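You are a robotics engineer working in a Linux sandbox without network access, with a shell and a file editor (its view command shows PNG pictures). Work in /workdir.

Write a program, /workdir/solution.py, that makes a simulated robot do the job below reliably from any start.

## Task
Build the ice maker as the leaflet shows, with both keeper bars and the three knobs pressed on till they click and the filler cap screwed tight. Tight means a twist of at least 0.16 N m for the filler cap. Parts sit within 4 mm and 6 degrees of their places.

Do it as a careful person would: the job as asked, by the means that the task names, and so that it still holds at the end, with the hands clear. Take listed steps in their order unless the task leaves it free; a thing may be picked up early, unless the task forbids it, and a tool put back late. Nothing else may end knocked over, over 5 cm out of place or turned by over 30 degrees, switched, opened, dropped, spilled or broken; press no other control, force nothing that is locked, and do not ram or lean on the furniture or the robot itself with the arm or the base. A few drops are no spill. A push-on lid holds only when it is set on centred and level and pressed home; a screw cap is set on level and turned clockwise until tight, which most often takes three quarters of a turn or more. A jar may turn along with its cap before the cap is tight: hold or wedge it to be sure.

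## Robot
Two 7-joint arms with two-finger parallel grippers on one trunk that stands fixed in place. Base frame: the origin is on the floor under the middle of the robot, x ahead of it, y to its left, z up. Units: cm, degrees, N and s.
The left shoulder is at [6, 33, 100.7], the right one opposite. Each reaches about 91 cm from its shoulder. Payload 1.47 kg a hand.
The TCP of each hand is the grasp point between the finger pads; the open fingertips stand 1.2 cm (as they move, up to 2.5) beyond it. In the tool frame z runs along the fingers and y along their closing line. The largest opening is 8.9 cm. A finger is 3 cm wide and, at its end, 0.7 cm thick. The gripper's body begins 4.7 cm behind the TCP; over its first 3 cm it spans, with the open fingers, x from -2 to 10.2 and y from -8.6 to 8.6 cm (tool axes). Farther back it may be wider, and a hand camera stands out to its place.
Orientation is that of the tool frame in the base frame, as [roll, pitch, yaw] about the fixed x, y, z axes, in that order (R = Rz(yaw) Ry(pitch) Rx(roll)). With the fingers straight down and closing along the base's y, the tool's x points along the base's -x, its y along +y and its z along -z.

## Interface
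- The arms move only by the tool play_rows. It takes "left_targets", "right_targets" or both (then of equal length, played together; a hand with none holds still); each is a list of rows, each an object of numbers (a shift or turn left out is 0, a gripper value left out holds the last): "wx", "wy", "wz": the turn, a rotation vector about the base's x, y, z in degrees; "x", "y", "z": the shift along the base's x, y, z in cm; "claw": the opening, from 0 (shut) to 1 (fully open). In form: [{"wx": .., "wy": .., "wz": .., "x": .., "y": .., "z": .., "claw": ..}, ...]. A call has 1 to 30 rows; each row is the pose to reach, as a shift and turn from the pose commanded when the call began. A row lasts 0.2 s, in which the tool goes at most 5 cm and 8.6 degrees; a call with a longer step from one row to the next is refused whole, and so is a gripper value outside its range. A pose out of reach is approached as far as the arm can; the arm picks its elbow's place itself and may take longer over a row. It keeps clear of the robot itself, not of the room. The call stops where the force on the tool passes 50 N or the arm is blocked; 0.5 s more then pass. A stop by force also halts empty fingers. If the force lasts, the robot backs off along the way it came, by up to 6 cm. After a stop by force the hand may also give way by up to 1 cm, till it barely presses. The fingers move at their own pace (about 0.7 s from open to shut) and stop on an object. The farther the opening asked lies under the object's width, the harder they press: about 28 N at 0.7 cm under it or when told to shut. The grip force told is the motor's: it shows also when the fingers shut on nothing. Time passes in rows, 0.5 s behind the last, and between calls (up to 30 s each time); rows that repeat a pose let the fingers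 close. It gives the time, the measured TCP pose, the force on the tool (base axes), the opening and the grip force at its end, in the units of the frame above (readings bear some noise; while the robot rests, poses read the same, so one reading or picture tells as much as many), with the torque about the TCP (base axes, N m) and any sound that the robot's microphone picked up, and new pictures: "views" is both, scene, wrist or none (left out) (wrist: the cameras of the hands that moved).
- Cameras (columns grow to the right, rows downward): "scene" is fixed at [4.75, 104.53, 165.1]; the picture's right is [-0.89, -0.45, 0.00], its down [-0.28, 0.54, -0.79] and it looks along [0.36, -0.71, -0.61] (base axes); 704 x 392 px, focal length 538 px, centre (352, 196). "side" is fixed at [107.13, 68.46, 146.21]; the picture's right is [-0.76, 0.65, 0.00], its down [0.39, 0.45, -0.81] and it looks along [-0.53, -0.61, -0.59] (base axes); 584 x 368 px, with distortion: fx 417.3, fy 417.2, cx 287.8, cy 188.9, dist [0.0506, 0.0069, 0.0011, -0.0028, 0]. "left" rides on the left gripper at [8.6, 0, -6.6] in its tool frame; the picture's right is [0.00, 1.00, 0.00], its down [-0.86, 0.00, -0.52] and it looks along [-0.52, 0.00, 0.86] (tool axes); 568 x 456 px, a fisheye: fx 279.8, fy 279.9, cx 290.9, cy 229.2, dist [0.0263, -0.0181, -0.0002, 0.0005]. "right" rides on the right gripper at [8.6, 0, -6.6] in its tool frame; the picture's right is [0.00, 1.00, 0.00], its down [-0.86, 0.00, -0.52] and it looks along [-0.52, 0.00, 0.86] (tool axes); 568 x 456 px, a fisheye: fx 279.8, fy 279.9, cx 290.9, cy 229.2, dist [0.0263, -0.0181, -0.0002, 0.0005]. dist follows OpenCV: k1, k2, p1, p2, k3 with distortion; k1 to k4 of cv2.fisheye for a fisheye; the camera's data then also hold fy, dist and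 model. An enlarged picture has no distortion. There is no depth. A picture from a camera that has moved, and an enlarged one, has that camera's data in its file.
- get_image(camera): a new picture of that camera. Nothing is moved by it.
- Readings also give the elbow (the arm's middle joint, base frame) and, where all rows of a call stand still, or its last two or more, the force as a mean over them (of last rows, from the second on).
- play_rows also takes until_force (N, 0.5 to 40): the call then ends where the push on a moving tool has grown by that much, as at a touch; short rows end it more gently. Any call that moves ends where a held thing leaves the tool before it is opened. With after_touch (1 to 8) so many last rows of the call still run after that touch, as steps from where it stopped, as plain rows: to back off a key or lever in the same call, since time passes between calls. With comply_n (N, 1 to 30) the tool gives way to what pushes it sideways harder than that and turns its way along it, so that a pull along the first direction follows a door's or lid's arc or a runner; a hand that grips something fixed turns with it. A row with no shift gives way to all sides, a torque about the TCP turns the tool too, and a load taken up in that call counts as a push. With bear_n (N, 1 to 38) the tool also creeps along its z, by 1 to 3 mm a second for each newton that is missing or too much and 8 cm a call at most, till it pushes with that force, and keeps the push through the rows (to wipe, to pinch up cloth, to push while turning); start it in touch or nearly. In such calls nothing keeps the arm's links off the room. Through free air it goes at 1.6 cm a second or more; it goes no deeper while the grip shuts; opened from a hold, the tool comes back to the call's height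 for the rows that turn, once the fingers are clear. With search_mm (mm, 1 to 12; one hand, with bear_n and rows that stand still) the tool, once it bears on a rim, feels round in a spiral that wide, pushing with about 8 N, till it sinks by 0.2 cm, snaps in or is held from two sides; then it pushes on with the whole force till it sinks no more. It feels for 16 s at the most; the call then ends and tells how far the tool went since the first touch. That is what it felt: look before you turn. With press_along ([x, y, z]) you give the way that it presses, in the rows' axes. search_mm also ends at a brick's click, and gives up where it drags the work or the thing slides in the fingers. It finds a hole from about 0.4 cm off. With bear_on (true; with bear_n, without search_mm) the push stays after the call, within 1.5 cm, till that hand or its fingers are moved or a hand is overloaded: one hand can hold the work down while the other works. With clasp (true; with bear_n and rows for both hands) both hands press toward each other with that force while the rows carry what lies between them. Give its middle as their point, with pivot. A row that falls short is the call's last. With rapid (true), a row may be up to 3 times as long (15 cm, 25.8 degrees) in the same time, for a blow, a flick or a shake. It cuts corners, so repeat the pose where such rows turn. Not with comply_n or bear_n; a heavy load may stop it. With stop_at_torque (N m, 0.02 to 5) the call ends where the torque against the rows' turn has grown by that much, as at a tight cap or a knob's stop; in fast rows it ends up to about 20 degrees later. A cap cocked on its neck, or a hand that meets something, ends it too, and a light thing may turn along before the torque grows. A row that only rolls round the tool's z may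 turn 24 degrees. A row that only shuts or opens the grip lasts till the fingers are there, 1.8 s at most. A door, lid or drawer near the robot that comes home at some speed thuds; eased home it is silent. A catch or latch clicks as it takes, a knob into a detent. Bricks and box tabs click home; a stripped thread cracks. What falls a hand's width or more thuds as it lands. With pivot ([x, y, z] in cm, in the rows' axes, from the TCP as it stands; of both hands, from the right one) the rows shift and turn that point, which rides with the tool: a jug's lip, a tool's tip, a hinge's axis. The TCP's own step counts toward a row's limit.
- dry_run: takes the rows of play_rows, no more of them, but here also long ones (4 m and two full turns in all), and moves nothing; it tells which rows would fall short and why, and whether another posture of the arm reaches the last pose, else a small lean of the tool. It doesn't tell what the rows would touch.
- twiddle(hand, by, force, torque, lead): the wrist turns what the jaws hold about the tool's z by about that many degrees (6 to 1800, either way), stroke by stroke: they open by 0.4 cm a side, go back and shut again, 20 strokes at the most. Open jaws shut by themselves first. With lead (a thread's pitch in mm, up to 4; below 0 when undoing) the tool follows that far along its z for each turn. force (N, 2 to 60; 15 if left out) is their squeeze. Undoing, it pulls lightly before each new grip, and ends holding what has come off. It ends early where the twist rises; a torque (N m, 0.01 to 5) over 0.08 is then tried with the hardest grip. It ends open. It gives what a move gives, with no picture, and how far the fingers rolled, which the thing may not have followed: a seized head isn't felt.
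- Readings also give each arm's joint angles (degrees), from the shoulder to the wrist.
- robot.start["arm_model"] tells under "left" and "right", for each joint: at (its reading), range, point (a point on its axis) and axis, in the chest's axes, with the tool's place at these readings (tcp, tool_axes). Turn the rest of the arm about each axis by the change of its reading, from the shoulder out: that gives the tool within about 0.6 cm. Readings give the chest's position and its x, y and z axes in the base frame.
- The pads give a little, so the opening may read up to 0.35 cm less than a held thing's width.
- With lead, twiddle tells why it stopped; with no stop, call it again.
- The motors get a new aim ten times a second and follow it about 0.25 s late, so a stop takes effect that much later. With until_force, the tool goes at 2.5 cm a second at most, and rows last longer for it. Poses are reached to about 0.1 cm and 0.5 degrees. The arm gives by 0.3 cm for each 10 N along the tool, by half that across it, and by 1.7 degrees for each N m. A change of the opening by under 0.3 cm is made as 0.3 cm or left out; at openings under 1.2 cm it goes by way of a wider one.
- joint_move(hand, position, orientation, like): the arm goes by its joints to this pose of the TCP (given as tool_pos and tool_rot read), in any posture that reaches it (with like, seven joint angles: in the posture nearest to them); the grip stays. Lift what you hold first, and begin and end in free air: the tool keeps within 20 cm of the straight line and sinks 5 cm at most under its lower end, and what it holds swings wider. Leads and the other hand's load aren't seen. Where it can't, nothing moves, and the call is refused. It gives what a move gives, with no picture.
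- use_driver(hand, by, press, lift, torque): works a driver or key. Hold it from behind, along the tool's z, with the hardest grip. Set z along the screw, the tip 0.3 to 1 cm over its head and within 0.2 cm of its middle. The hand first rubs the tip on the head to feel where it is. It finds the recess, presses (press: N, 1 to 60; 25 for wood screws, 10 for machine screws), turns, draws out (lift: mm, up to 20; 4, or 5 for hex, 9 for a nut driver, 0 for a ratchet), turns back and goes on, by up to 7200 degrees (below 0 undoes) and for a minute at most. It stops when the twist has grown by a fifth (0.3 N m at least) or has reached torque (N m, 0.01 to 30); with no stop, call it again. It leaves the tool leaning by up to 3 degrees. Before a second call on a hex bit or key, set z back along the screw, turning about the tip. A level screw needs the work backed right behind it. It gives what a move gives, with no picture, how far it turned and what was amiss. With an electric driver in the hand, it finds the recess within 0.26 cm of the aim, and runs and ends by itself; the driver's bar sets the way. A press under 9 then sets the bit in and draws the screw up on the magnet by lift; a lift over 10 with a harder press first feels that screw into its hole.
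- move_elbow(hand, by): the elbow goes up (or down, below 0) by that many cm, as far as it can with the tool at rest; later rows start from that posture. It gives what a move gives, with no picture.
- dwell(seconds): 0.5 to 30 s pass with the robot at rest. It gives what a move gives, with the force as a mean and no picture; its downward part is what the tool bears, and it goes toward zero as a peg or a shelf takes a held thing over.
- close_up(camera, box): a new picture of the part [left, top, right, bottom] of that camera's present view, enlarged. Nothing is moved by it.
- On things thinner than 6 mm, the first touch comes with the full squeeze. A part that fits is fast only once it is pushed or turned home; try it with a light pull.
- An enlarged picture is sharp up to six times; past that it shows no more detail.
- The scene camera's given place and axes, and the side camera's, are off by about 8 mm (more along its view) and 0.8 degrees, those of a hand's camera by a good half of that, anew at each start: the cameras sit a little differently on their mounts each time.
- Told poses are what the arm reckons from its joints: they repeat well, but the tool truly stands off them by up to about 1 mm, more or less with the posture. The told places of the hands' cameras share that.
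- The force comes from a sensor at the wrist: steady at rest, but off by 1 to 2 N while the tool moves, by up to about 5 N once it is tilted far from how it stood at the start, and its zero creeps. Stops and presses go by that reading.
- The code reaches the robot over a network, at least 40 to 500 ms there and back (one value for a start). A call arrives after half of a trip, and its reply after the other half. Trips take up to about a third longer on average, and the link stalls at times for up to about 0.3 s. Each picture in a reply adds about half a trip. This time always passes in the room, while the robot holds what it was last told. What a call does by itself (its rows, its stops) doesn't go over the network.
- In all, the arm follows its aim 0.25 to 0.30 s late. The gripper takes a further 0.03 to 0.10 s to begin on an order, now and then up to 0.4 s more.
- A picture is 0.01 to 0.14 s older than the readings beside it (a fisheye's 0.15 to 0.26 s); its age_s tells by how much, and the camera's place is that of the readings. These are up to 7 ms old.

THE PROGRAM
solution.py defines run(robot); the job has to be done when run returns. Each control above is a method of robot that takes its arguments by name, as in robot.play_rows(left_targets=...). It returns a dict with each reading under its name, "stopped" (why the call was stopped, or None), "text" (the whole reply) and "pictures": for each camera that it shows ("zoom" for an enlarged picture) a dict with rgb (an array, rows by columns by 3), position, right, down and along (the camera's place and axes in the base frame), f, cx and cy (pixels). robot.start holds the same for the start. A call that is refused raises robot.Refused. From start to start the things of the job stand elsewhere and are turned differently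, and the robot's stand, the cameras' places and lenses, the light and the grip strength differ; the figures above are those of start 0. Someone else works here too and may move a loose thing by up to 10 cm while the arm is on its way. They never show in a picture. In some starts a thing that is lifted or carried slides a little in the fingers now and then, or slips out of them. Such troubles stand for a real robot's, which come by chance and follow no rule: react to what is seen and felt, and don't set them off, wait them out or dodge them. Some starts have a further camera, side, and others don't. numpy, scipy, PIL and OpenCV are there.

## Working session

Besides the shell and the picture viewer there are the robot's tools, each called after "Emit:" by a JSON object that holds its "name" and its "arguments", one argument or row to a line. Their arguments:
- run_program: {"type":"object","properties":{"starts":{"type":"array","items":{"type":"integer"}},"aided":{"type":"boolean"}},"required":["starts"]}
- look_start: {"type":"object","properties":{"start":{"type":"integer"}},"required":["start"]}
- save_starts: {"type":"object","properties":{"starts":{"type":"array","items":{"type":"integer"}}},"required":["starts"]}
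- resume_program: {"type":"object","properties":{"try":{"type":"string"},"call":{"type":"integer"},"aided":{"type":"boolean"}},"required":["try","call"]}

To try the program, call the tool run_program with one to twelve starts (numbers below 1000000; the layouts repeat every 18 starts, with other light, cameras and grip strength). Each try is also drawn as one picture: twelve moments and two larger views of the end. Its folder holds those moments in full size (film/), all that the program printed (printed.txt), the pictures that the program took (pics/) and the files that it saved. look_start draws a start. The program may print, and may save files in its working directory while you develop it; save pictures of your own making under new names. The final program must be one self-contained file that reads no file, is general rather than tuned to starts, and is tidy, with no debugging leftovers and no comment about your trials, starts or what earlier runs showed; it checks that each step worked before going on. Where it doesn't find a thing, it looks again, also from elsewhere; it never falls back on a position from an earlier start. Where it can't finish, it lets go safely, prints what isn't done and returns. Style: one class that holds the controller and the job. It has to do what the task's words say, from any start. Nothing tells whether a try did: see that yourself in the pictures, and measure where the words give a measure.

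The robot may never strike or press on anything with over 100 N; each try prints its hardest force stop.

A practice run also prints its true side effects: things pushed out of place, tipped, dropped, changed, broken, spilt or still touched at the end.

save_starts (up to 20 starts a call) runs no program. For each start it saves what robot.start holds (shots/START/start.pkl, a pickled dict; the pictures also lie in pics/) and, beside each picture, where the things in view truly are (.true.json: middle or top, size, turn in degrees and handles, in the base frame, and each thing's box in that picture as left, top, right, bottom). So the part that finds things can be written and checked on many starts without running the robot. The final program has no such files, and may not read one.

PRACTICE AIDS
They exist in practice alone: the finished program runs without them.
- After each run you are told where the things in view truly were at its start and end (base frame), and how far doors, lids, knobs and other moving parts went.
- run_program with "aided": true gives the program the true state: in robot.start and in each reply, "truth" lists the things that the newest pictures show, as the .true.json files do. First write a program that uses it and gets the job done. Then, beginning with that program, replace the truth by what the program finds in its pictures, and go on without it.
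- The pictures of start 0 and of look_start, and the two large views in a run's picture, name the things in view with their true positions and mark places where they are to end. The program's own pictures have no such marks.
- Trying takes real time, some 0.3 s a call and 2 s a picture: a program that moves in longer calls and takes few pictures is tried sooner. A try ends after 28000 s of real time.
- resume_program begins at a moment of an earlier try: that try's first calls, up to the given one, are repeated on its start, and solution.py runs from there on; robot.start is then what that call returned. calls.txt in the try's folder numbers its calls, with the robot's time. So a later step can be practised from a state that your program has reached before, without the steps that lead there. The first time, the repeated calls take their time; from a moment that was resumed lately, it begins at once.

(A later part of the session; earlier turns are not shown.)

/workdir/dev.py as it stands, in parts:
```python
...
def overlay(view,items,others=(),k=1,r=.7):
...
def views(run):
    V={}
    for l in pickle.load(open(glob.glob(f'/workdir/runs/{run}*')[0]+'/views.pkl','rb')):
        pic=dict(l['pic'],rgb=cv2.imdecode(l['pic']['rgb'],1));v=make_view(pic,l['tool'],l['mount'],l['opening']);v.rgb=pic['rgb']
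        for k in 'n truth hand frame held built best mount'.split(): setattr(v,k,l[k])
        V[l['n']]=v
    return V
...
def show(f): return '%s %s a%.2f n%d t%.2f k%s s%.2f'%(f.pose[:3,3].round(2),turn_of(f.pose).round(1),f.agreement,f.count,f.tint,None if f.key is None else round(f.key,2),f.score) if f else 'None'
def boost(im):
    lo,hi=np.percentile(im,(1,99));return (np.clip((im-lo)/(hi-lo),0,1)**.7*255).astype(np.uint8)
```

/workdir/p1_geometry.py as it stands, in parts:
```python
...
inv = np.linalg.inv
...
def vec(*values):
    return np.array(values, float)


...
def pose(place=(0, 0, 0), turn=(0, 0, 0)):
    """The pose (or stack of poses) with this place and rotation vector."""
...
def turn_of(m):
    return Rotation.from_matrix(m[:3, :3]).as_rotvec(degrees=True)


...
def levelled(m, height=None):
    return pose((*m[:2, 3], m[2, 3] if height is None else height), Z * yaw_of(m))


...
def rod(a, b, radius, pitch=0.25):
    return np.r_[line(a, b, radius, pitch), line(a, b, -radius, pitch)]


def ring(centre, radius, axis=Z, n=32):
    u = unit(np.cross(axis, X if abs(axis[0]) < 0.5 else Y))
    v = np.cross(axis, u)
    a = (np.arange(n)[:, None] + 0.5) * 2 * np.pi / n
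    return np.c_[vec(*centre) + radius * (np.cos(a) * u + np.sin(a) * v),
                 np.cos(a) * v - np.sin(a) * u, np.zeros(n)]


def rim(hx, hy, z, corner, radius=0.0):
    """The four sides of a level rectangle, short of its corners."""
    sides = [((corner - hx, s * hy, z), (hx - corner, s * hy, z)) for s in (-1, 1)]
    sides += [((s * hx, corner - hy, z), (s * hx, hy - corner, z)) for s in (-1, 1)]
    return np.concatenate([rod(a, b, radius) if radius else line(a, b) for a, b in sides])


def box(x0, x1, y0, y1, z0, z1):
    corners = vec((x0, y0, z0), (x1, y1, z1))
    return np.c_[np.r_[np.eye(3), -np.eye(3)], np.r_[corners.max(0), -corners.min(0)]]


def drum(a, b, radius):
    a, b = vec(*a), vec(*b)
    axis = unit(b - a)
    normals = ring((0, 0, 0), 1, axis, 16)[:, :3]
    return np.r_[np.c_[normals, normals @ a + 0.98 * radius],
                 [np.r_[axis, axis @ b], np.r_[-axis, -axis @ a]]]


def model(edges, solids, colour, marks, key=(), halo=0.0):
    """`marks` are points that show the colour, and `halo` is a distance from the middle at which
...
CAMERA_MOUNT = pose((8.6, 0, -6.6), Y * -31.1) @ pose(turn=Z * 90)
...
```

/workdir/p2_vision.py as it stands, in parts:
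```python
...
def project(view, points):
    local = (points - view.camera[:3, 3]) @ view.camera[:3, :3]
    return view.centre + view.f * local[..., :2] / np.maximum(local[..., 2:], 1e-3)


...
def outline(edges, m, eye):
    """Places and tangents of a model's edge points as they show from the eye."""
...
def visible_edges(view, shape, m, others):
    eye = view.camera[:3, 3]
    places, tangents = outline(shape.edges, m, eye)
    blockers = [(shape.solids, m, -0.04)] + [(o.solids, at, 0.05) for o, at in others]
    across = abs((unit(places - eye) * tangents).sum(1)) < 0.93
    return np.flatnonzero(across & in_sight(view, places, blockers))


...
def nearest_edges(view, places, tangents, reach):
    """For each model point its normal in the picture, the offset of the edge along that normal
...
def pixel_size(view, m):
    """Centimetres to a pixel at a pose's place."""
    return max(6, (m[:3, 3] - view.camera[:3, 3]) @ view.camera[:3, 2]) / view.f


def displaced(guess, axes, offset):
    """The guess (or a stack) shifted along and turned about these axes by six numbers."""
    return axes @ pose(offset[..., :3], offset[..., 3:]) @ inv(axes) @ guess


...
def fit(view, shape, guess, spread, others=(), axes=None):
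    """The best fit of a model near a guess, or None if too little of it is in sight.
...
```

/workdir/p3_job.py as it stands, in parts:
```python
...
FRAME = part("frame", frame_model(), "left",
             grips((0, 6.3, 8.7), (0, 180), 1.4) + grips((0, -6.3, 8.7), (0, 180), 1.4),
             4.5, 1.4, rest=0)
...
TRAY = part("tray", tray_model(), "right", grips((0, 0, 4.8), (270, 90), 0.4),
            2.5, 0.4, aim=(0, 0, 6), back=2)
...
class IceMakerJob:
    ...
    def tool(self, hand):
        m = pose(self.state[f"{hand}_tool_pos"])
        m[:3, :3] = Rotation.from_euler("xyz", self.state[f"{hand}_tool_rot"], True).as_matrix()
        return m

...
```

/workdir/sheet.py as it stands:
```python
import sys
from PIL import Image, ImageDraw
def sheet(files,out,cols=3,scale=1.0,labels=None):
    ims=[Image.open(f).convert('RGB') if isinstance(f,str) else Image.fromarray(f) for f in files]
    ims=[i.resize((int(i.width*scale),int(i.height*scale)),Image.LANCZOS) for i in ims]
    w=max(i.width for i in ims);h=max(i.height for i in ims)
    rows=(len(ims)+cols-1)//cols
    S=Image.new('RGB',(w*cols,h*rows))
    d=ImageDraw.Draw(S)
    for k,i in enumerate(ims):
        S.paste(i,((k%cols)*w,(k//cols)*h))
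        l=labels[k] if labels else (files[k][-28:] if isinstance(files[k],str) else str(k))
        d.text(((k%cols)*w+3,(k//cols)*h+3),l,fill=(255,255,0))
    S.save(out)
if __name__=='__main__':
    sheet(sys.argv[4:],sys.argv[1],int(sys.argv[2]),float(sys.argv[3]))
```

View /workdir/runs/015_start1/film.png

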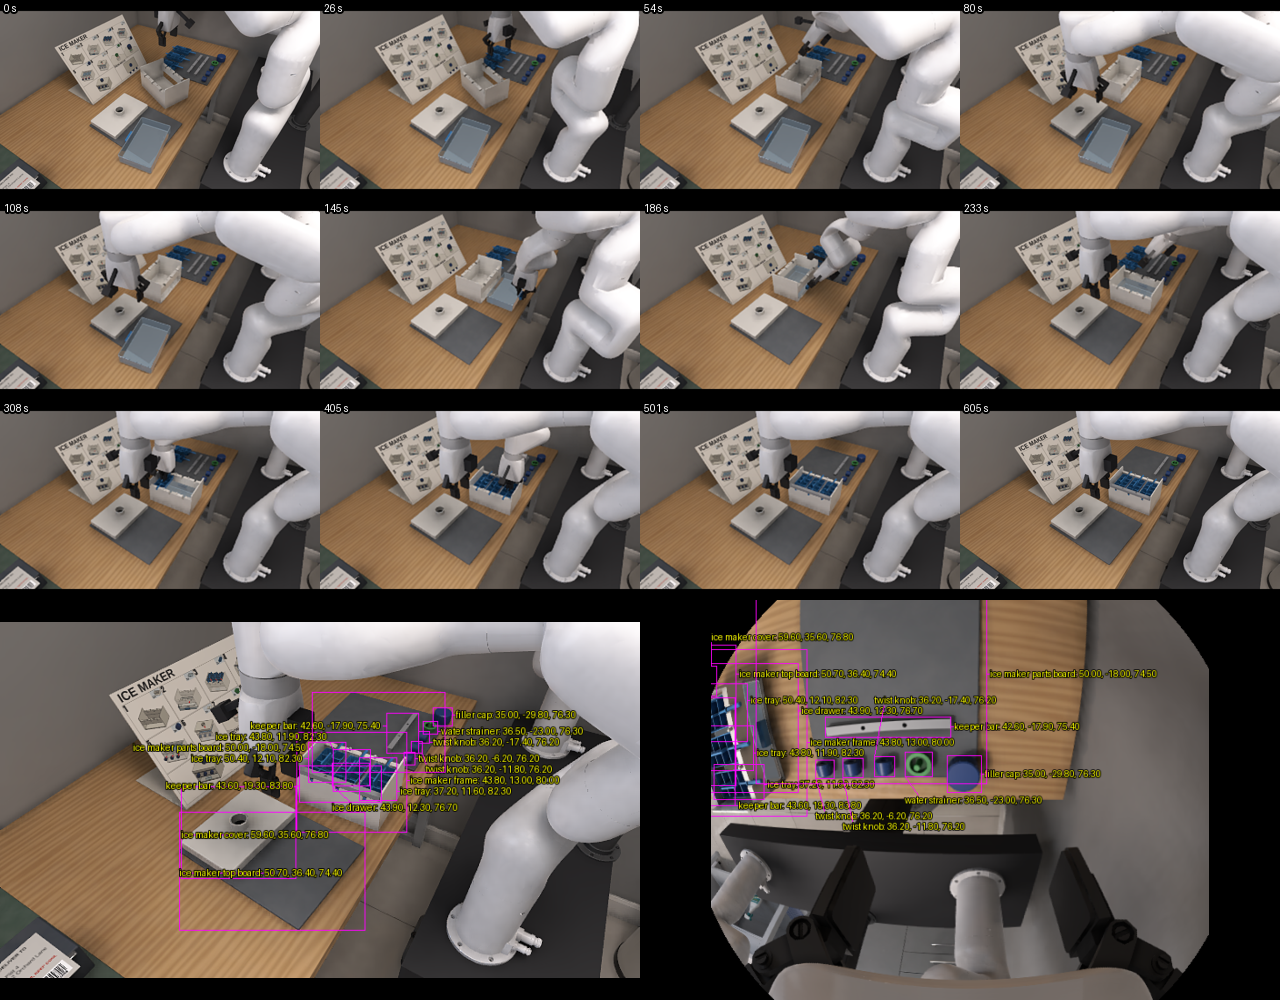

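```bash
cd /workdir && ls runs/015_start1 | head -70 | tr '\n' ' '; grep -v "^   c[0-9]" runs/015_start1/printed.txt | cut -c1-170 | sed -n 1,200p
```

```text
calls.txt f001.jpg f002.jpg f003.jpg f004.jpg f005.jpg f006.jpg f007.jpg f008.jpg f009.jpg f010.jpg f011.jpg f012.jpg f013.jpg f014.jpg f015.jpg f016.jpg f017.jpg f018.jpg f019.jpg f020.jpg f021.jpg f022.jpg f023.jpg f024.jpg f025.jpg f026.jpg f027.jpg f028.jpg f029.jpg f030.jpg f031.jpg f032.jpg f033.jpg f034.jpg f035.jpg f036.jpg f037.jpg f038.jpg f039.jpg f040.jpg f041.jpg f042.jpg f043.jpg f044.jpg f045.jpg f046.jpg f047.jpg film film.png map.png pics printed.txt solution.py views.pkl > survey
    truth#1 [('frame', [51.2, 10.7, 80.0], -25.0, 0)]
  spot#1 frame [([51.3, 10.9, 73.6], -25, 1.22)]
    truth#2 []
    truth#3 []
  faces_right True
  spot#3 drawer [([40.8, 43.8, 74.5], 98, 1.19)]
  spot#3 cover [([59.6, 35.9, 74.5], 85, 1.31)]
  edge 29.5 wood -0.16390121 frame [51.3, 10.91, 74.0] -25.32613354196107
> move_frame [55.0, 9.0, 74.0, -90]
> examine frame [51.3, 10.9, 74.0, -25] [55.0, 9.0, 74.0, -90]
    truth#4 [('frame', [51.2, 10.7, 80.0], -25.0, 0)]
    fit#4 frame at [51.18, 10.89, 73.55] [0.0, 0.0, -25.4] moved [-0.12, -0.02, -0.45] [0.0, 0.0, -0.1] a0.92 n516 t1.00 kNone s1.20
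  LOWER rest -0.37 rel [0.12, -0.06, -0.37]
> calibrate  
    truth#5 [('frame', [54.9, 8.8, 80.0], -90.0, 0)]
    fit#5 frame at [55.09, 9.0, 73.6] [-0.1, 0.2, -90.0] moved [0.09, -0.0, -0.4] [0.1, 0.2, -0.0] a0.95 n646 t1.00 kNone s1.23
    truth#6 [('frame', [54.9, 8.8, 80.0], -90.0, 0)]
    fit#6 frame at [54.75, 8.78, 73.52] [-0.2, 0.3, -90.1] moved [-0.25, -0.22, -0.48] [0.1, 0.3, -0.1] a0.89 n838 t1.00 kNone s1.17
    truth#7 [('frame', [54.9, 8.8, 80.0], -90.0, 0)]
    fit#7 frame at [55.13, 8.55, 73.6] [-0.0, -0.1, -89.9] moved [0.13, -0.45, -0.4] [-0.1, -0.1, 0.1] a0.93 n753 t1.00 kNone s1.21
    truth#8 [('frame', [54.9, 8.8, 80.0], -90.0, 0)]
    fit#8 frame at [55.15, 8.68, 73.53] [-0.0, -0.1, -90.1] moved [0.15, -0.32, -0.47] [-0.1, -0.0, -0.1] a0.94 n869 t1.00 kNone s1.22
  cal cost 20.2
  CAL left [0.085, 0.135, -0.459] [-0.045, 0.187, 0.03] frame [54.962, 8.827, 74.021] -90.04
  faces_right True
> install drawer [0.0, 0.0, 0.5, 0] 
> examine drawer [40.8, 43.8, 74.5, 98] [39.6, 8.8, 75.4, -90]
    truth#9 [('drawer', [41.3, 43.6, 77.0], 98.0, 0)]
    fit#9 drawer at [40.72, 43.5, 74.89] [0.3, 1.2, 98.1] moved [-0.03, -0.26, 0.43] [-0.6, 1.2, 0.3] a0.88 n637 t1.00 k0.39 s1.16
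    truth#10 [('drawer', [41.3, 43.6, 77.0], 98.0, 0)]
  spot#10 drawer [([40.6, 43.5, 74.8], 98, 1.24)]
> examine drawer [40.6, 43.5, 74.8, 98] [39.6, 8.8, 75.4, -90]
    truth#11 [('drawer', [41.3, 43.6, 77.0], 98.0, 0)]
    fit#11 drawer at [40.7, 43.48, 74.87] [0.3, 1.0, 98.1] moved [0.14, -0.02, 0.1] [-0.4, 0.7, 0.3] a0.84 n650 t1.00 k0.29 s1.12
    truth#12 [('drawer', [41.3, 43.6, 77.0], 98.0, 0)]
  spot#12 drawer [([40.6, 43.5, 74.7], 98, 1.18)]
> examine drawer [40.6, 43.5, 74.7, 98] [39.6, 8.8, 75.4, -90]
    truth#13 [('drawer', [41.3, 43.6, 77.0], 98.0, 0)]
    fit#13 drawer at [40.72, 43.53, 74.91] [0.3, 1.1, 98.1] moved [0.15, 0.02, 0.21] [-0.5, 0.7, 0.3] a0.84 n644 t1.00 k0.4 s1.12
> aim [0.0, 0.0, 0.5, 0]
    truth#14 []
    fit#14 drawer at [39.49, 8.95, 75.38] [0.3, 1.0, -89.9] moved [0.01, 0.1, -0.06] [1.0, 0.6, 0.1] a0.58 n352 t0.67 k0.55 s0.76
    fit#14 drawer at [39.42, 8.97, 75.48] [-0.2, 1.7, -90.1] moved [-0.05, 0.12, 0.04] [1.1, 1.4, -0.1] a0.65 n351 t0.69 k0.45 s0.83
  HELD [-0.09, -7.07, 3.51] [178.9, 0.3, 1.6]
    fit#14 asm at [54.66, 8.21, 74.11] [-0.1, 0.1, -89.3] moved [-0.3, -0.62, 0.09] [0.0, 0.1, 0.7] a0.99 n92 t1.00 kNone s1.15
    truth#15 []
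    fit#15 drawer at [39.25, 7.98, 75.42] [-0.4, 0.4, -89.6] moved [-0.03, 0.0, 0.01] [0.1, 0.5, -0.1] a0.72 n352 t0.52 k0.45 s0.86
    fit#15 drawer at [39.25, 7.98, 75.42] [-0.4, 0.4, -89.6] moved [-0.03, 0.0, 0.02] [0.0, 0.5, -0.1] a0.73 n351 t0.52 k0.45 s0.86
  HELD [-0.1, -7.04, 3.5] [178.4, 0.5, 1.7]
    fit#15 asm at [54.94, 8.2, 74.0] [0.0, -0.0, -89.8] moved [0.28, -0.01, -0.02] [0.0, -0.0, -0.4] a0.44 n95 t1.00 kNone s0.70
drawer: the frame is not where it was
> recover 
> aim [0.0, 0.0, 0.5, 0]
    truth#16 []
    fit#16 drawer at [39.29, 8.09, 75.52] [-0.0, -0.2, -89.1] moved [-0.0, -0.0, -0.01] [0.0, 0.1, 0.0] a0.72 n348 t0.41 k0.41 s0.83
    fit#16 drawer at [39.28, 8.09, 75.53] [-0.1, -0.3, -89.1] moved [-0.01, -0.0, -0.0] [-0.0, 0.1, 0.0] a0.73 n347 t0.42 k0.41 s0.83
  HELD [-0.09, -7.03, 3.51] [178.3, 0.4, 1.7]
    fit#16 asm at [54.97, 8.45, 74.02] [0.0, 0.0, -88.3] moved [0.31, 0.24, -0.01] [0.0, -0.0, 1.1] a0.61 n97 t1.00 kNone s0.85
> push_drawer_home
    truth#17 [('frame', [56.6, 8.5, 80.0], -89.0, 0), ('drawer', [44.7, 8.0, 76.5], -88.0, 3)]
    fit#17 asm at [56.65, 8.4, 73.98] [-0.1, 0.1, -89.4] moved [1.68, -0.05, -0.04] [0.0, 0.1, -1.2] a0.82 n949 t1.00 kNone s1.09
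    fit#17 drawer at [57.9, 8.35, 74.68] [-1.6, 2.0, -88.8] moved [1.25, -0.05, 0.16] [0.2, 2.3, 0.7] a0.41 n283 t1.00 k0.0 s0.68
    fit#17 drawer at [56.57, 8.29, 74.53] [1.1, -0.5, -88.2] moved [2.42, -0.08, 0.01] [0.4, -1.0, 1.2] a0.57 n359 t0.00 k0.29 s0.50
    fit#17 drawer at [53.16, 8.23, 74.49] [-0.0, -0.1, -89.0] moved [1.5, -0.11, -0.03] [-0.1, -0.0, 0.4] a0.41 n532 t0.00 k0.0 s0.38
    fit#17 drawer at [45.68, 8.04, 74.38] [3.2, -3.3, -88.2] moved [-3.47, -0.28, -0.14] [-0.0, -4.1, 1.2] a0.84 n498 t1.00 k0.24 s1.00
    fit#17 drawer at [45.34, 8.03, 74.32] [2.2, -2.2, -88.2] moved [-1.31, -0.27, -0.2] [0.0, -2.8, 1.2] a0.79 n499 t1.00 k0.52 s1.04
    truth#18 [('frame', [57.0, 8.5, 80.0], -89.0, 0), ('drawer', [56.3, 8.5, 76.7], -89.0, 0)]
    fit#18 asm at [57.1, 8.43, 74.0] [-0.0, 0.0, -89.4] moved [0.45, 0.03, -0.02] [-0.0, 0.0, 0.1] a0.90 n975 t1.00 kNone s1.19
    fit#18 drawer at [56.92, 8.41, 74.65] [-1.0, 0.8, -89.4] moved [-0.18, -0.02, 0.13] [-0.1, 1.1, -0.0] a0.65 n294 t1.00 k0.55 s0.93
    fit#18 drawer at [56.68, 8.37, 74.71] [0.3, -0.7, -89.7] moved [2.08, -0.03, 0.19] [-0.3, -0.7, -0.4] a0.57 n479 t1.00 k0.62 s0.81
    fit#18 drawer at [53.67, 8.36, 74.77] [-1.8, 2.3, -89.3] moved [1.56, -0.02, 0.25] [0.3, 2.6, 0.0] a0.45 n564 t0.00 k0.24 s0.41
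    fit#18 drawer at [47.74, 7.97, 73.82] [0.4, 0.6, -90.3] moved [-1.86, -0.38, -0.7] [0.6, 0.1, -0.9] a0.33 n511 t0.00 k0.28 s0.21
    fit#18 drawer at [47.76, 7.91, 74.11] [-0.5, -0.1, -90.0] moved [0.65, -0.41, -0.41] [-0.4, 0.3, -0.7] a0.32 n554 t0.00 k0.36 s0.27
    truth#19 [('frame', [57.5, 8.5, 80.0], -89.0, 0), ('drawer', [56.8, 8.5, 76.7], -89.0, 0)]
    fit#19 asm at [57.5, 8.45, 73.98] [-0.0, 0.0, -89.5] moved [0.4, 0.02, -0.04] [-0.0, 0.0, -0.1] a0.91 n969 t1.00 kNone s1.20
    fit#19 drawer at [57.46, 8.41, 74.64] [-0.1, -0.5, -89.7] moved [-0.04, -0.04, 0.12] [-0.3, -0.2, -0.2] a0.77 n370 t1.00 k0.9 s1.04
    fit#19 drawer at [57.25, 8.41, 74.64] [-0.6, 0.4, -89.6] moved [2.24, -0.02, 0.12] [-0.1, 0.7, -0.2] a0.61 n336 t1.00 k0.17 s0.85
    fit#19 drawer at [53.94, 8.36, 74.77] [-1.4, 2.0, -89.3] moved [1.44, -0.05, 0.25] [0.3, 2.2, 0.1] a0.48 n576 t0.00 k0.24 s0.44
    fit#19 drawer at [47.81, 7.96, 74.2] [-0.4, 1.0, -89.7] moved [-2.2, -0.42, -0.32] [0.4, 0.9, -0.2] a0.37 n483 t0.00 k0.28 s0.29
    fit#19 drawer at [47.8, 8.03, 74.33] [-0.8, 0.8, -89.7] moved [0.29, -0.33, -0.19] [-0.0, 1.0, -0.2] a0.34 n540 t0.00 k0.4 s0.31
> move_frame [43.5, 12.0, 74.0, 0]
> examine frame [57.5, 8.5, 74.0, -89] [43.5, 12.0, 74.0, 0]
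    truth#20 [('frame', [57.5, 8.5, 80.0], -89.0, 0), ('drawer', [56.8, 8.5, 76.7], -89.0, 0)]
    fit#20 frame at [57.47, 8.57, 73.99] [-0.2, 0.2, -89.4] moved [-0.03, 0.12, -0.04] [-0.0, 0.2, 0.1] a0.83 n600 t1.00 kNone s1.11
  LOWER rest -0.01 rel [0.07, -0.07, -0.01]
> calibrate  
    truth#21 [('frame', [43.6, 12.0, 80.0], 0.0, 0), ('drawer', [43.6, 11.3, 76.7], 0.0, 0)]
    fit#21 frame at [43.59, 12.21, 74.06] [0.1, 0.3, -0.1] moved [0.09, 0.21, 0.03] [0.1, 0.3, -0.1] a0.96 n746 t1.00 kNone s1.24
    truth#22 [('frame', [43.6, 12.0, 80.0], 0.0, 0), ('drawer', [43.6, 11.3, 76.7], 0.0, 0)]
    fit#22 frame at [43.86, 12.02, 74.09] [0.4, -0.1, -0.1] moved [0.36, 0.02, 0.07] [0.4, -0.1, -0.1] a0.96 n839 t1.00 kNone s1.24
    truth#23 [('frame', [43.6, 12.0, 80.0], 0.0, 0), ('drawer', [43.6, 11.3, 76.7], 0.0, 0)]
    fit#23 frame at [43.4, 11.9, 74.05] [-0.4, 0.0, -0.1] moved [-0.1, -0.1, 0.03] [-0.4, 0.0, -0.1] a0.98 n608 t1.00 kNone s1.26
    truth#24 [('frame', [43.6, 12.0, 80.0], 0.0, 0), ('drawer', [43.6, 11.3, 76.7], 0.0, 0)]
    fit#24 frame at [43.4, 11.98, 74.11] [-0.4, -0.1, -0.1] moved [-0.1, -0.02, 0.09] [-0.4, -0.1, -0.1] a0.87 n868 t1.00 kNone s1.16
  cal cost 14.5
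  CAL right [0.195, 0.157, 0.066] [0.396, 0.06, -0.13] frame [43.627, 11.986, 74.01] 0.04
    truth#25 [('bar', [46.6, -18.0, 75.4], -90.0, 0)]
  spot#25 tray [([59.3, -18.0, 74.8], -90, 1.29), ([59.3, -26.9, 74.9], -90, 1.28), ([59.4, -9.2, 74.6], -90, 1.26)]
  spot#25 keeper bar [([46.6, -18.1, 74.9], 90, 1.26), ([42.3, -18.1, 74.9], 90, 1.23)]
  spot#25 knob [([36.1, -17.3, 75.7], -90, 1.11), ([36.1, -6.6, 76.1], 136, 1.04), ([36.6, -12.4, 76.4], 97, 0.93)]
  spot#25 strainer [([36.6, -23.0, 75.0], 0, 1.28)]
  spot#25 filler cap [([35.1, -29.8, 75.0], 0, 1.09)]
> install tray [6.6, 0.0, 6.6, 0] 
> examine tray [59.4, -9.2, 74.6, -90] [50.2, 12.0, 86.6, 0]
    truth#26 [('tray', [58.1, -9.2, 76.5], -90.0, 90)]
    fit#26 tray at [59.33, -9.18, 74.89] [1.2, 0.8, -90.1] moved [-0.06, -0.02, 0.28] [1.3, -0.3, -0.0] a0.82 n418 t0.91 k1.0 s1.07
> aim [6.6, 0.0, 6.6, 0]
    truth#27 [('tray', [50.2, 8.9, 88.2], 0.0, 90)]
    fit#27 tray at [50.2, 10.03, 86.45] [0.7, -0.5, 0.1] moved [-0.02, 0.0, -0.08] [0.7, -0.3, -0.2] a0.77 n202 t1.00 kNone s1.03
    fit#27 tray at [50.2, 10.03, 86.45] [0.7, -0.4, 0.1] moved [-0.02, 0.0, -0.08] [0.7, -0.3, -0.2] a0.77 n202 t1.00 kNone s1.03
  HELD [0.02, 0.01, 4.89] [-127.0, -127.4, 1.2]
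    fit#27 asm at [43.65, 12.04, 74.01] [0.1, -0.0, 0.0] moved [0.02, 0.06, 0.0] [0.1, -0.0, -0.0] a0.88 n421 t1.00 kNone s1.16
  LOWER rest 0.13 rel [6.61, 0.04, 6.68]
  BEAR False rel [6.63, 0.45, 6.55]
> check_seat tray [6.6, 0.0, 6.6, 0] [0.0, 0.0, 4.9, 90]
    truth#28 [('frame', [43.6, 12.3, 80.0], 1.0, 0), ('tray', [50.3, 11.3, 82.3], 1.0, 90)]
    fit#28 asm at [43.66, 12.33, 74.01] [-0.0, 0.0, 0.8] moved [0.01, 0.29, -0.0] [-0.0, 0.0, 0.8] a0.84 n860 t0.75 kNone s1.05
    fit#28 tray at [50.28, 12.48, 80.54] [-0.3, -0.4, 0.8] moved [0.02, 0.06, -0.02] [-0.3, -0.4, -0.0] a0.92 n416 t1.00 k1.0 s1.20
> install tray [0.0, 0.0, 6.6, 0] 
> examine tray [59.3, -18.0, 74.8, -90] [43.7, 12.3, 86.6, 1]
    truth#29 [('tray', [58.1, -18.0, 76.5], -90.0, 90)]
    fit#29 tray at [59.32, -17.97, 74.85] [1.3, 0.8, -90.1] moved [-0.02, 0.07, 0.06] [1.4, -0.3, 0.1] a0.78 n418 t0.96 k1.0 s1.05
> aim [0.0, 0.0, 6.6, 0]
    truth#30 [('frame', [43.6, 12.3, 80.0], 1.0, 0), ('tray', [43.7, 9.2, 88.3], 1.0, 90)]
    fit#30 tray at [43.7, 10.39, 86.47] [1.8, -0.1, 0.3] moved [0.06, 0.1, -0.05] [1.5, -0.1, -0.4] a0.76 n200 t1.00 kNone s1.01
    fit#30 tray at [43.69, 10.38, 86.45] [1.9, 0.0, 0.3] moved [0.04, 0.09, -0.08] [1.6, 0.0, -0.4] a0.72 n200 t1.00 kNone s0.98
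  HELD [0.06, 0.01, 4.85] [-126.5, -127.1, 1.6]
    fit#30 asm at [43.69, 12.34, 74.02] [0.1, 0.1, 0.8] moved [0.02, 0.01, 0.01] [0.1, 0.1, -0.0] a0.79 n826 t0.85 kNone s1.02
  LOWER rest 0.22 rel [-0.01, 0.08, 6.77]
  BEAR False rel [-0.1, 0.5, 6.54]
> check_seat tray [0.0, 0.0, 6.6, 0] [0.0, 0.0, 4.8, 90]
    truth#31 [('frame', [43.5, 12.7, 80.0], 1.0, 0), ('drawer', [43.5, 12.0, 76.7], 1.0, 0), ('tray', [50.1, 11.7, 82.3], 1.0, 90), ('tray', [43.6, 11.6, 82.3], 1.0, 90)]
    fit#31 asm at [43.57, 12.69, 74.03] [0.0, -0.0, 0.8] moved [-0.11, 0.35, 0.02] [0.0, -0.0, 0.0] a0.72 n1252 t0.67 kNone s0.91
    fit#31 tray at [43.59, 12.78, 80.62] [0.5, -0.7, 0.7] moved [0.01, 0.09, 0.06] [0.5, -0.7, -0.0] a0.84 n417 t1.00 k0.85 s1.12
> install tray [-6.6, 0.0, 6.6, 0] 
> examine tray [59.3, -26.9, 74.9, -90] [37.0, 12.6, 86.6, 1]
    truth#32 [('tray', [58.2, -26.8, 76.5], -90.0, 90)]
    fit#32 tray at [59.35, -26.76, 74.91] [1.1, 0.8, -90.1] moved [0.04, 0.11, 0.05] [1.1, -0.2, -0.0] a0.78 n418 t0.99 k1.0 s1.06
> aim [-6.6, 0.0, 6.6, 0]
    truth#33 [('tray', [37.0, 9.4, 88.1], 1.0, 90)]
    fit#33 tray at [37.04, 10.69, 86.43] [2.0, -0.0, 0.4] moved [0.04, 0.09, -0.05] [1.9, -0.2, -0.3] a0.82 n204 t1.00 kNone s1.07
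    fit#33 tray at [37.04, 10.69, 86.44] [2.0, -0.1, 0.4] moved [0.04, 0.1, -0.05] [1.9, -0.2, -0.3] a0.82 n205 t1.00 kNone s1.08
  HELD [0.17, -0.0, 4.82] [-126.1, -126.6, 2.5]
    fit#33 asm at [43.58, 12.75, 74.06] [0.0, 0.0, 1.0] moved [0.0, 0.07, 0.05] [0.0, 0.0, 0.3] a0.74 n904 t0.62 kNone s0.91
  LOWER rest 0.30 rel [-6.66, 0.05, 6.85]
  BEAR False rel [-6.61, 0.0, 6.62]
> check_seat tray [-6.6, 0.0, 6.6, 0] [0.0, 0.0, 4.8, 90]
    truth#34 [('frame', [43.6, 12.8, 80.0], 2.0, 0), ('tray', [43.6, 11.7, 82.3], 2.0, 90), ('tray', [37.0, 11.3, 82.3], 1.0, 90)]
    fit#34 asm at [43.67, 12.65, 74.13] [0.1, -0.0, 1.3] moved [0.09, -0.1, 0.12] [0.1, -0.0, 0.3] a0.54 n1192 t0.67 kNone s0.69
    fit#34 tray at [37.02, 12.48, 80.6] [0.1, -0.4, 1.4] moved [0.04, -0.15, 0.05] [0.1, -0.4, 0.3] a0.75 n418 t1.00 k0.9 s1.03
> install keeper bar [0.0, 6.3, 9.2, 0] 
> examine keeper bar [46.6, -18.1, 74.9, 90] [43.5, 19.1, 86.8, 1]
    truth#35 [('bar', [46.6, -18.0, 75.4], -90.0, 0), ('bar', [42.4, -18.0, 75.4], -90.0, 0)]
    fit#35 keeper bar at [46.68, -17.92, 75.07] [-0.8, -2.5, 89.9] moved [0.06, 0.15, 0.14] [1.0, -2.4, 0.0] a0.98 n267 t1.00 k0.79 s1.24
> aim [0.0, 6.3, 9.2, 0]
    truth#36 [('tray', [43.6, 11.7, 82.3], 2.0, 90), ('bar', [43.4, 16.6, 87.2], -179.0, 2)]
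    fit#36 keeper bar at [43.37, 16.61, 86.6] [-0.0, 1.0, 1.0] moved [-0.1, 0.01, -0.27] [0.2, 0.8, -0.2] a0.99 n102 t1.00 k1.0 s1.19
    fit#36 keeper bar at [43.37, 16.61, 86.59] [-0.0, 1.0, 1.0] moved [-0.1, 0.01, -0.27] [0.2, 0.8, -0.2] a0.99 n102 t1.00 k1.0 s1.20
  HELD [-0.14, 0.01, 2.98] [-179.8, -0.2, -1.2]
    fit#36 asm at [43.57, 12.76, 74.02] [-0.0, 0.1, 1.6] moved [-0.01, 0.0, 0.02] [-0.0, 0.1, 0.6] a0.76 n1166 t0.47 kNone s0.89
  LOWER rest 0.13 rel [0.07, 6.31, 9.33]
  BEAR True rel [0.22, 6.5, 9.15]
keeper bar: the arm fell short
> recover 
> find_frame 
    truth#37 [('frame', [43.8, 13.0, 80.0], 2.0, 0), ('drawer', [43.9, 12.3, 76.7], 1.0, 0)]
> examine keeper bar [42.3, -18.1, 74.9, 90] [43.6, 19.3, 86.8, 2]
    truth#38 [('bar', [42.4, -18.0, 75.4], -90.0, 0), ('knob', [36.2, -17.4, 76.2], -90.0, 90)]
    fit#38 keeper bar at [42.47, -18.03, 74.83] [0.5, 0.4, 89.8] moved [0.18, 0.04, -0.12] [-0.4, -8.2, 0.0] a0.99 n235 t1.00 k1.0 s1.23
> aim [0.0, 6.3, 9.2, 0]
    truth#39 [('tray', [43.8, 11.9, 82.3], 2.0, 90), ('bar', [43.6, 19.3, 83.8], -178.0, 0), ('bar', [43.6, 16.7, 87.3], -179.0, 1)]
    fit#39 keeper bar at [43.63, 16.73, 86.74] [0.2, -0.3, 1.2] moved [-0.03, -0.02, -0.03] [0.2, -0.1, -0.3] a0.99 n100 t1.00 k1.0 s1.20
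    fit#39 keeper bar at [43.63, 16.73, 86.74] [0.2, -0.3, 1.2] moved [-0.03, -0.02, -0.03] [0.2, -0.1, -0.3] a0.99 n100 t1.00 k1.0 s1.20
  HELD [-0.07, -0.01, 2.7] [-179.7, -0.2, 0.7]
    fit#39 asm at [43.77, 12.8, 74.02] [0.1, -0.1, 1.0] moved [0.0, -0.21, 0.01] [0.1, -0.1, -0.5] a0.60 n1079 t0.74 kNone s0.81
  LOWER rest 1.23 rel [-0.03, 6.35, 10.43]
keeper bar: the holes missed the pegs
> recover 
> put_back
> find_frame 
    truth#40 [('frame', [43.8, 13.0, 80.0], 2.0, 0), ('drawer', [43.9, 12.3, 76.7], 1.0, 0)]
> examine keeper bar [42.5, -18.0, 74.8, 90] [43.6, 19.3, 86.8, 1]
    truth#41 [('bar', [42.6, -18.0, 75.4], -90.0, 0), ('knob', [36.2, -17.4, 76.2], -90.0, 90)]
    fit#41 keeper bar at [42.55, -17.94, 75.06] [3.5, 1.9, 90.1] moved [0.08, 0.09, 0.23] [0.9, 2.9, 0.3] a0.99 n269 t1.00 k0.83 s1.24
> aim [0.0, 6.3, 9.2, 0]
    truth#42 [('tray', [43.8, 11.9, 82.3], 2.0, 90), ('bar', [43.6, 19.3, 83.8], -178.0, 0), ('bar', [43.7, 16.7, 87.2], -179.0, 4)]
    fit#42 keeper bar at [43.65, 16.77, 86.6] [-0.1, 0.8, 1.3] moved [-0.07, 0.01, -0.22] [-0.1, 0.8, -0.2] a0.99 n101 t1.00 k1.0 s1.19
    fit#42 keeper bar at [43.65, 16.77, 86.6] [-0.1, 0.8, 1.3] moved [-0.07, 0.01, -0.22] [-0.1, 0.8, -0.2] a0.99 n101 t1.00 k1.0 s1.20
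  HELD [-0.06, -0.02, 2.97] [180.0, 0.3, 1.3]
    fit#42 asm at [43.78, 12.79, 74.04] [0.1, -0.0, 1.3] moved [-0.02, -0.2, 0.03] [0.1, -0.0, -0.2] a0.61 n1101 t0.75 kNone s0.82
  LOWER rest 1.22 rel [0.05, 6.28, 10.42]
keeper bar: the holes missed the pegs
> recover 
> aim [0.0, 6.3, 9.2, 0]
    truth#43 [('tray', [43.8, 11.9, 82.3], 2.0, 90), ('bar', [43.6, 19.3, 83.8], -178.0, 0), ('bar', [43.7, 16.5, 87.4], -179.0, 3)]
    fit#43 keeper bar at [43.71, 16.56, 86.78] [0.1, -0.1, 1.1] moved [0.0, -0.0, 0.0] [0.1, -0.0, -0.0] a0.99 n101 t1.00 k1.0 s1.20
    fit#43 keeper bar at [43.71, 16.56, 86.78] [0.2, -0.1, 1.1] moved [0.0, -0.0, 0.0] [0.1, -0.0, -0.0] a0.99 n101 t1.00 k1.0 s1.20
  HELD [-0.06, -0.02, 2.96] [-179.9, -0.4, -1.3]
    fit#43 asm at [43.78, 13.02, 74.05] [-0.0, 0.0, 1.6] moved [-0.0, 0.23, 0.04] [-0.0, 0.0, 0.3] a0.72 n1137 t0.60 kNone s0.89
```

```bash
cd /workdir && cat > t2.py <<'E'
exec(open('dev.py').read())
V=views('015')
v=V[26]
print(v.rgb.shape, v.f, v.camera)
m=pose((59.33,-9.18,74.8),Z*-90)
f=fit(v,TRAY.shape,m,(.3,.3,.001,.001,.001,1));print(show(f))
cv2.imwrite('v/a.png',np.vstack([cv2.resize(boost(v.rgb),None,fx=2,fy=2,interpolation=cv2.INTER_CUBIC)[...,::-1]]))
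cv2.imwrite('v/b.png',overlay(v,[(TRAY.shape,f.pose)],k=2,r=1.2))
E
python t2.py
```

```text
(568, 568, 3) 491.2 [[ 0.001 -0.859 -0.512 64.833]
 [-1.    -0.001 -0.    -9.32 ]
 [-0.     0.512 -0.859 92.971]
 [ 0.     0.     0.     1.   ]]
[59.31 -9.21 74.8 ] [  0.   0. -90.] a0.77 n418 t0.94 k1.0 s1.04
```

View /workdir/v/b.png

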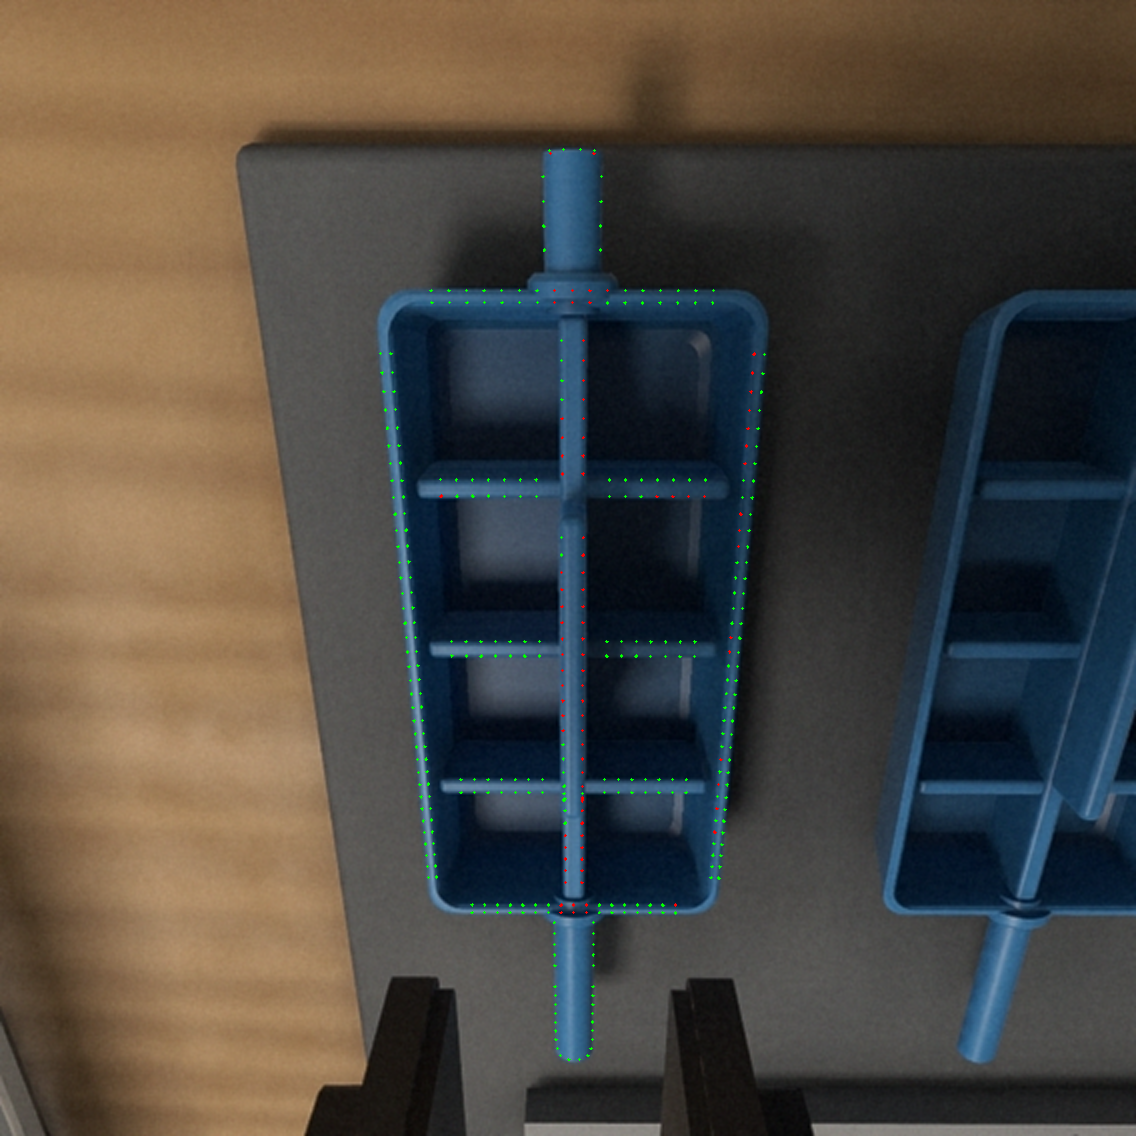

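```bash
cd /workdir && cat > ref.py <<'E'
exec(open('/workdir/dev.py').read())
MS={'left':vec(0.065,0.116,-0.437,-0.1,0.22,0.07),'right':vec(0.195,0.157,0.066,0.4,0.06,-0.13)}
def remount(v,M=MS):
    v.camera=v.tool@CAMERA_MOUNT@pose(M[v.hand][:3],M[v.hand][3:]);return v
def refine(fn,par,prior,obs,iters=8,reach0=4):
    """obs: list of [view,pose,spread,others]"""
    names=list(par);p0=vec(*par.values());p=p0.copy();sig=vec(*[prior.get(n,.15) for n in names])
    offs=[np.zeros(6) for _ in obs];K=len(p)
    for it in range(iters):
        sh=fn(**dict(zip(names,p)));H=np.zeros((K+6*len(obs),)*2);g=np.zeros(len(H));ag=[]
        pert=[]
        for k in range(K):
            for e in (1e-4,-1e-4):
                s2=fn(**dict(zip(names,p+e*np.eye(K)[k])))
                if len(s2.edges)==len(sh.edges): break
            pert.append((s2,e))
        for j,(v,m0,sp,oth) in enumerate(obs):
            ax=pose(m0[:3,3]);m=displaced(m0,ax,offs[j]);eye=v.camera[:3,3]
            idx=visible_edges(v,sh,m,oth);Q,T=outline(sh.edges[idx],m,eye);sl=max(1.1,.04/pixel_size(v,m))
            reach=round(sl*max(2,reach0-it*.5));n,d,w=nearest_edges(v,Q,T,reach);px=project(v,Q)
            ag.append(((abs(d)<sl)&(w>.08)).mean())
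            J=np.zeros((len(idx),len(H)))
            for k,(s2,e) in enumerate(pert): J[:,k]=((project(v,outline(s2.edges[idx],m,eye)[0])-px)*n).sum(1)/e
            for k in range(6): J[:,K+6*j+k]=((project(v,outline(sh.edges[idx],displaced(m0,ax,offs[j]+1e-4*np.eye(6)[k]),eye)[0])-px)*n).sum(1)/1e-4
            W=w/(1+(d/(.3*reach))**2)/(.5*sl)**2
            H+=J.T@(J*W[:,None]);g+=J.T@(W*d)
        S=np.r_[sig,np.concatenate([vec(*o[2]) for o in obs])];x=np.r_[p-p0,np.concatenate(offs)]
        C=np.linalg.inv(H+np.diag(S**-2));x=x+C@(g-x/S**2);p=p0+x[:K];offs=list(x[K:].reshape(-1,6))
    print({n:(round(float(a),3),round(float(s),3)) for n,a,s in zip(names,p,np.sqrt(np.diag(C)))})
    poses=[displaced(o[1],pose(o[1][:3,3]),f) for o,f in zip(obs,offs)]
    for o,m,a in zip(obs,poses,ag): print(getattr(o[0],'n',getattr(o[0],'tag','')),m[:3,3].round(2),turn_of(m).round(1),'a%.2f'%a)
    return fn(**dict(zip(names,p))),poses
LV=(.3,.3,.005,.01,.01,2);FREE=(.3,.3,.3,2,2,2)
E
cat > t2.py <<'E'
exec(open('ref.py').read())
V={n:remount(v) for n,v in views('015').items()}
def tray(hx,hy,zr,rr,bx,by,bz,sr,sz,ya,yb,fz,fr,fy,spz,spr,dy,dz,dr,cr,cy):
    edges = [rim(hx, hy, zr, 0.9, rr)[abs(rim(hx, hy, zr, 0.9, rr)[:,0])>.8], rim(bx, by, bz, 0.6, 0.1),
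             rod((0, -7, sz), (0, -5.75, sz), sr), rod((0, 5.75, sz), (0, 6.8, sz), sr),
             ring((0, yb, sz), sr-.03, Y, 10), rod((0, -2.2, fz), (0, 2.2, fz), fr)]
    for s in (-1, 1):
        edges += [rod((0, s * fy, 2.35), (0, s * fy, 3.15), fr), rod((0, s * 2.8, spz), (0, s * 4.8, spz), spr), ring((0,s*cy,sz),cr,Y,12)]
        edges += [rod((s * 0.45, y, dz), (s * 2.2, y, dz), dr) for y in (-dy, 0, dy)]
    key = [rod((0, -9, sz), (0, -7.3, sz), sr), ring((0, ya, sz), sr-.03, Y, 10)]
    solids = [box(-2.5, 2.5, -4.9, 4.9, 0.1, 1), box(-2.63, 2.63, -5.13, 5.13, 1, 1.76),
              box(-0.17, 0.17, -2.4, 2.4, 0, 3.36), box(-0.17, 0.17, -5.3, 5.3, 0, 2.0),
              drum((0, -9.15, 1.75), (0, -5.3, 1.75), 0.4),
              drum((0, 5.3, 1.75), (0, 6.93, 1.75), 0.4)]
    return model(edges, solids, "blue", [np.zeros((1,3))], key)
par=dict(hx=2.725,hy=5.225,zr=2.1,rr=.075,bx=2.4,by=4.8,bz=.1,sr=.4,sz=1.75,ya=-9.15,yb=6.93,fz=3.3,fr=.2,fy=2.3,spz=1.95,spr=.2,dy=2.61,dz=1.92,dr=.14,cr=.62,cy=5.4)
obs=[]
for n in (26,29,32): 
    for m in (pose((59.33,-9.18,74.81),Z*-90),pose((59.33,-17.98,74.81),Z*-90),pose((59.35,-26.8,74.81),Z*-90)):
        if abs(V[n].camera[1,3]-m[1,3])<10 and (n,round(m[1,3])) not in ((29,-9),(32,-18)): obs.append([V[n],m,LV,()])
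for n in (27,30,33): obs.append([V[n],V[n].best['tray'],FREE,()])
for n in (28,31,34): obs.append([V[n],levelled(V[n].best['tray'],80.53),(.3,.3,.1,.02,2,2),[(FRAME.shape,V[n].best['asm'])]])
v=V[25]
for y in (-9.18,-17.98,-26.8): obs.append([v,pose((59.33,y,74.81),Z*-90),LV,()])
for y in (-9.18,-17.98): obs.append([V[23],pose((59.33,y,74.81),Z*-90),LV,()]) if len(visible_edges(V[23],TRAY.shape,pose((59.33,y,74.81),Z*-90),()))>100 else 0
sh,ps=refine(tray,par,{},obs,10)
ims=[overlay(o[0],[(sh,m)],o[3],k=1.4,r=.9) for o,m in zip(obs,ps)]
for i,j in enumerate((1,5,8,10)): cv2.imwrite('v/t%d.png'%i,ims[j])
E
python t2.py && python sheet.py v/a.png 2 0.9 v/t[0-3].png
```

```text
{'hx': (2.714, 0.003), 'hy': (5.219, 0.005), 'zr': (2.126, 0.017), 'rr': (0.095, 0.001), 'bx': (2.292, 0.037), 'by': (4.788, 0.035), 'bz': (-0.193, 0.111), 'sr': (0.398, 0.002), 'sz': (1.775, 0.018), 'ya': (-9.183, 0.011), 'yb': (6.921, 0.007), 'fz': (3.323, 0.019), 'fr': (0.218, 0.001), 'fy': (2.298, 0.016), 'spz': (1.986, 0.02), 'spr': (0.208, 0.001), 'dy': (2.604, 0.003), 'dz': (1.957, 0.018), 'dr': (0.13, 0.001), 'cr': (0.681, 0.006), 'cy': (5.417, 0.006)}
26 [59.31 -9.21 74.81] [  0.  -0. -90.] a0.94
26 [ 59.3  -18.04  74.81] [ -0.   0. -90.] a0.89
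29 [ 59.3  -18.01  74.8 ] [  0.  -0. -90.] a0.93
29 [ 59.3  -26.82  74.81] [  0.  -0. -90.] a0.86
32 [ 59.32 -26.78  74.82] [  0.    0.  -90.1] a0.92
27 [50.2   9.99 86.41] [ 0.1 -0.1  0.1] a0.88
30 [43.71 10.31 86.45] [ 0.6 -0.1  0.5] a0.89
33 [37.01 10.61 86.44] [0.5 0.9 0.3] a0.89
28 [50.27 12.49 80.56] [0.  0.5 0.7] a0.90
31 [43.55 12.75 80.56] [0.  0.5 0.7] a0.93
34 [37.01 12.47 80.55] [-0.   0.2  1.3] a0.92
25 [59.34 -9.24 74.81] [ -0.    0.  -90.1] a0.92
25 [ 59.34 -18.05  74.81] [ -0.    0.  -90.1] a0.96
25 [ 59.32 -26.87  74.81] [  0.    0.  -90.1] a0.96
```

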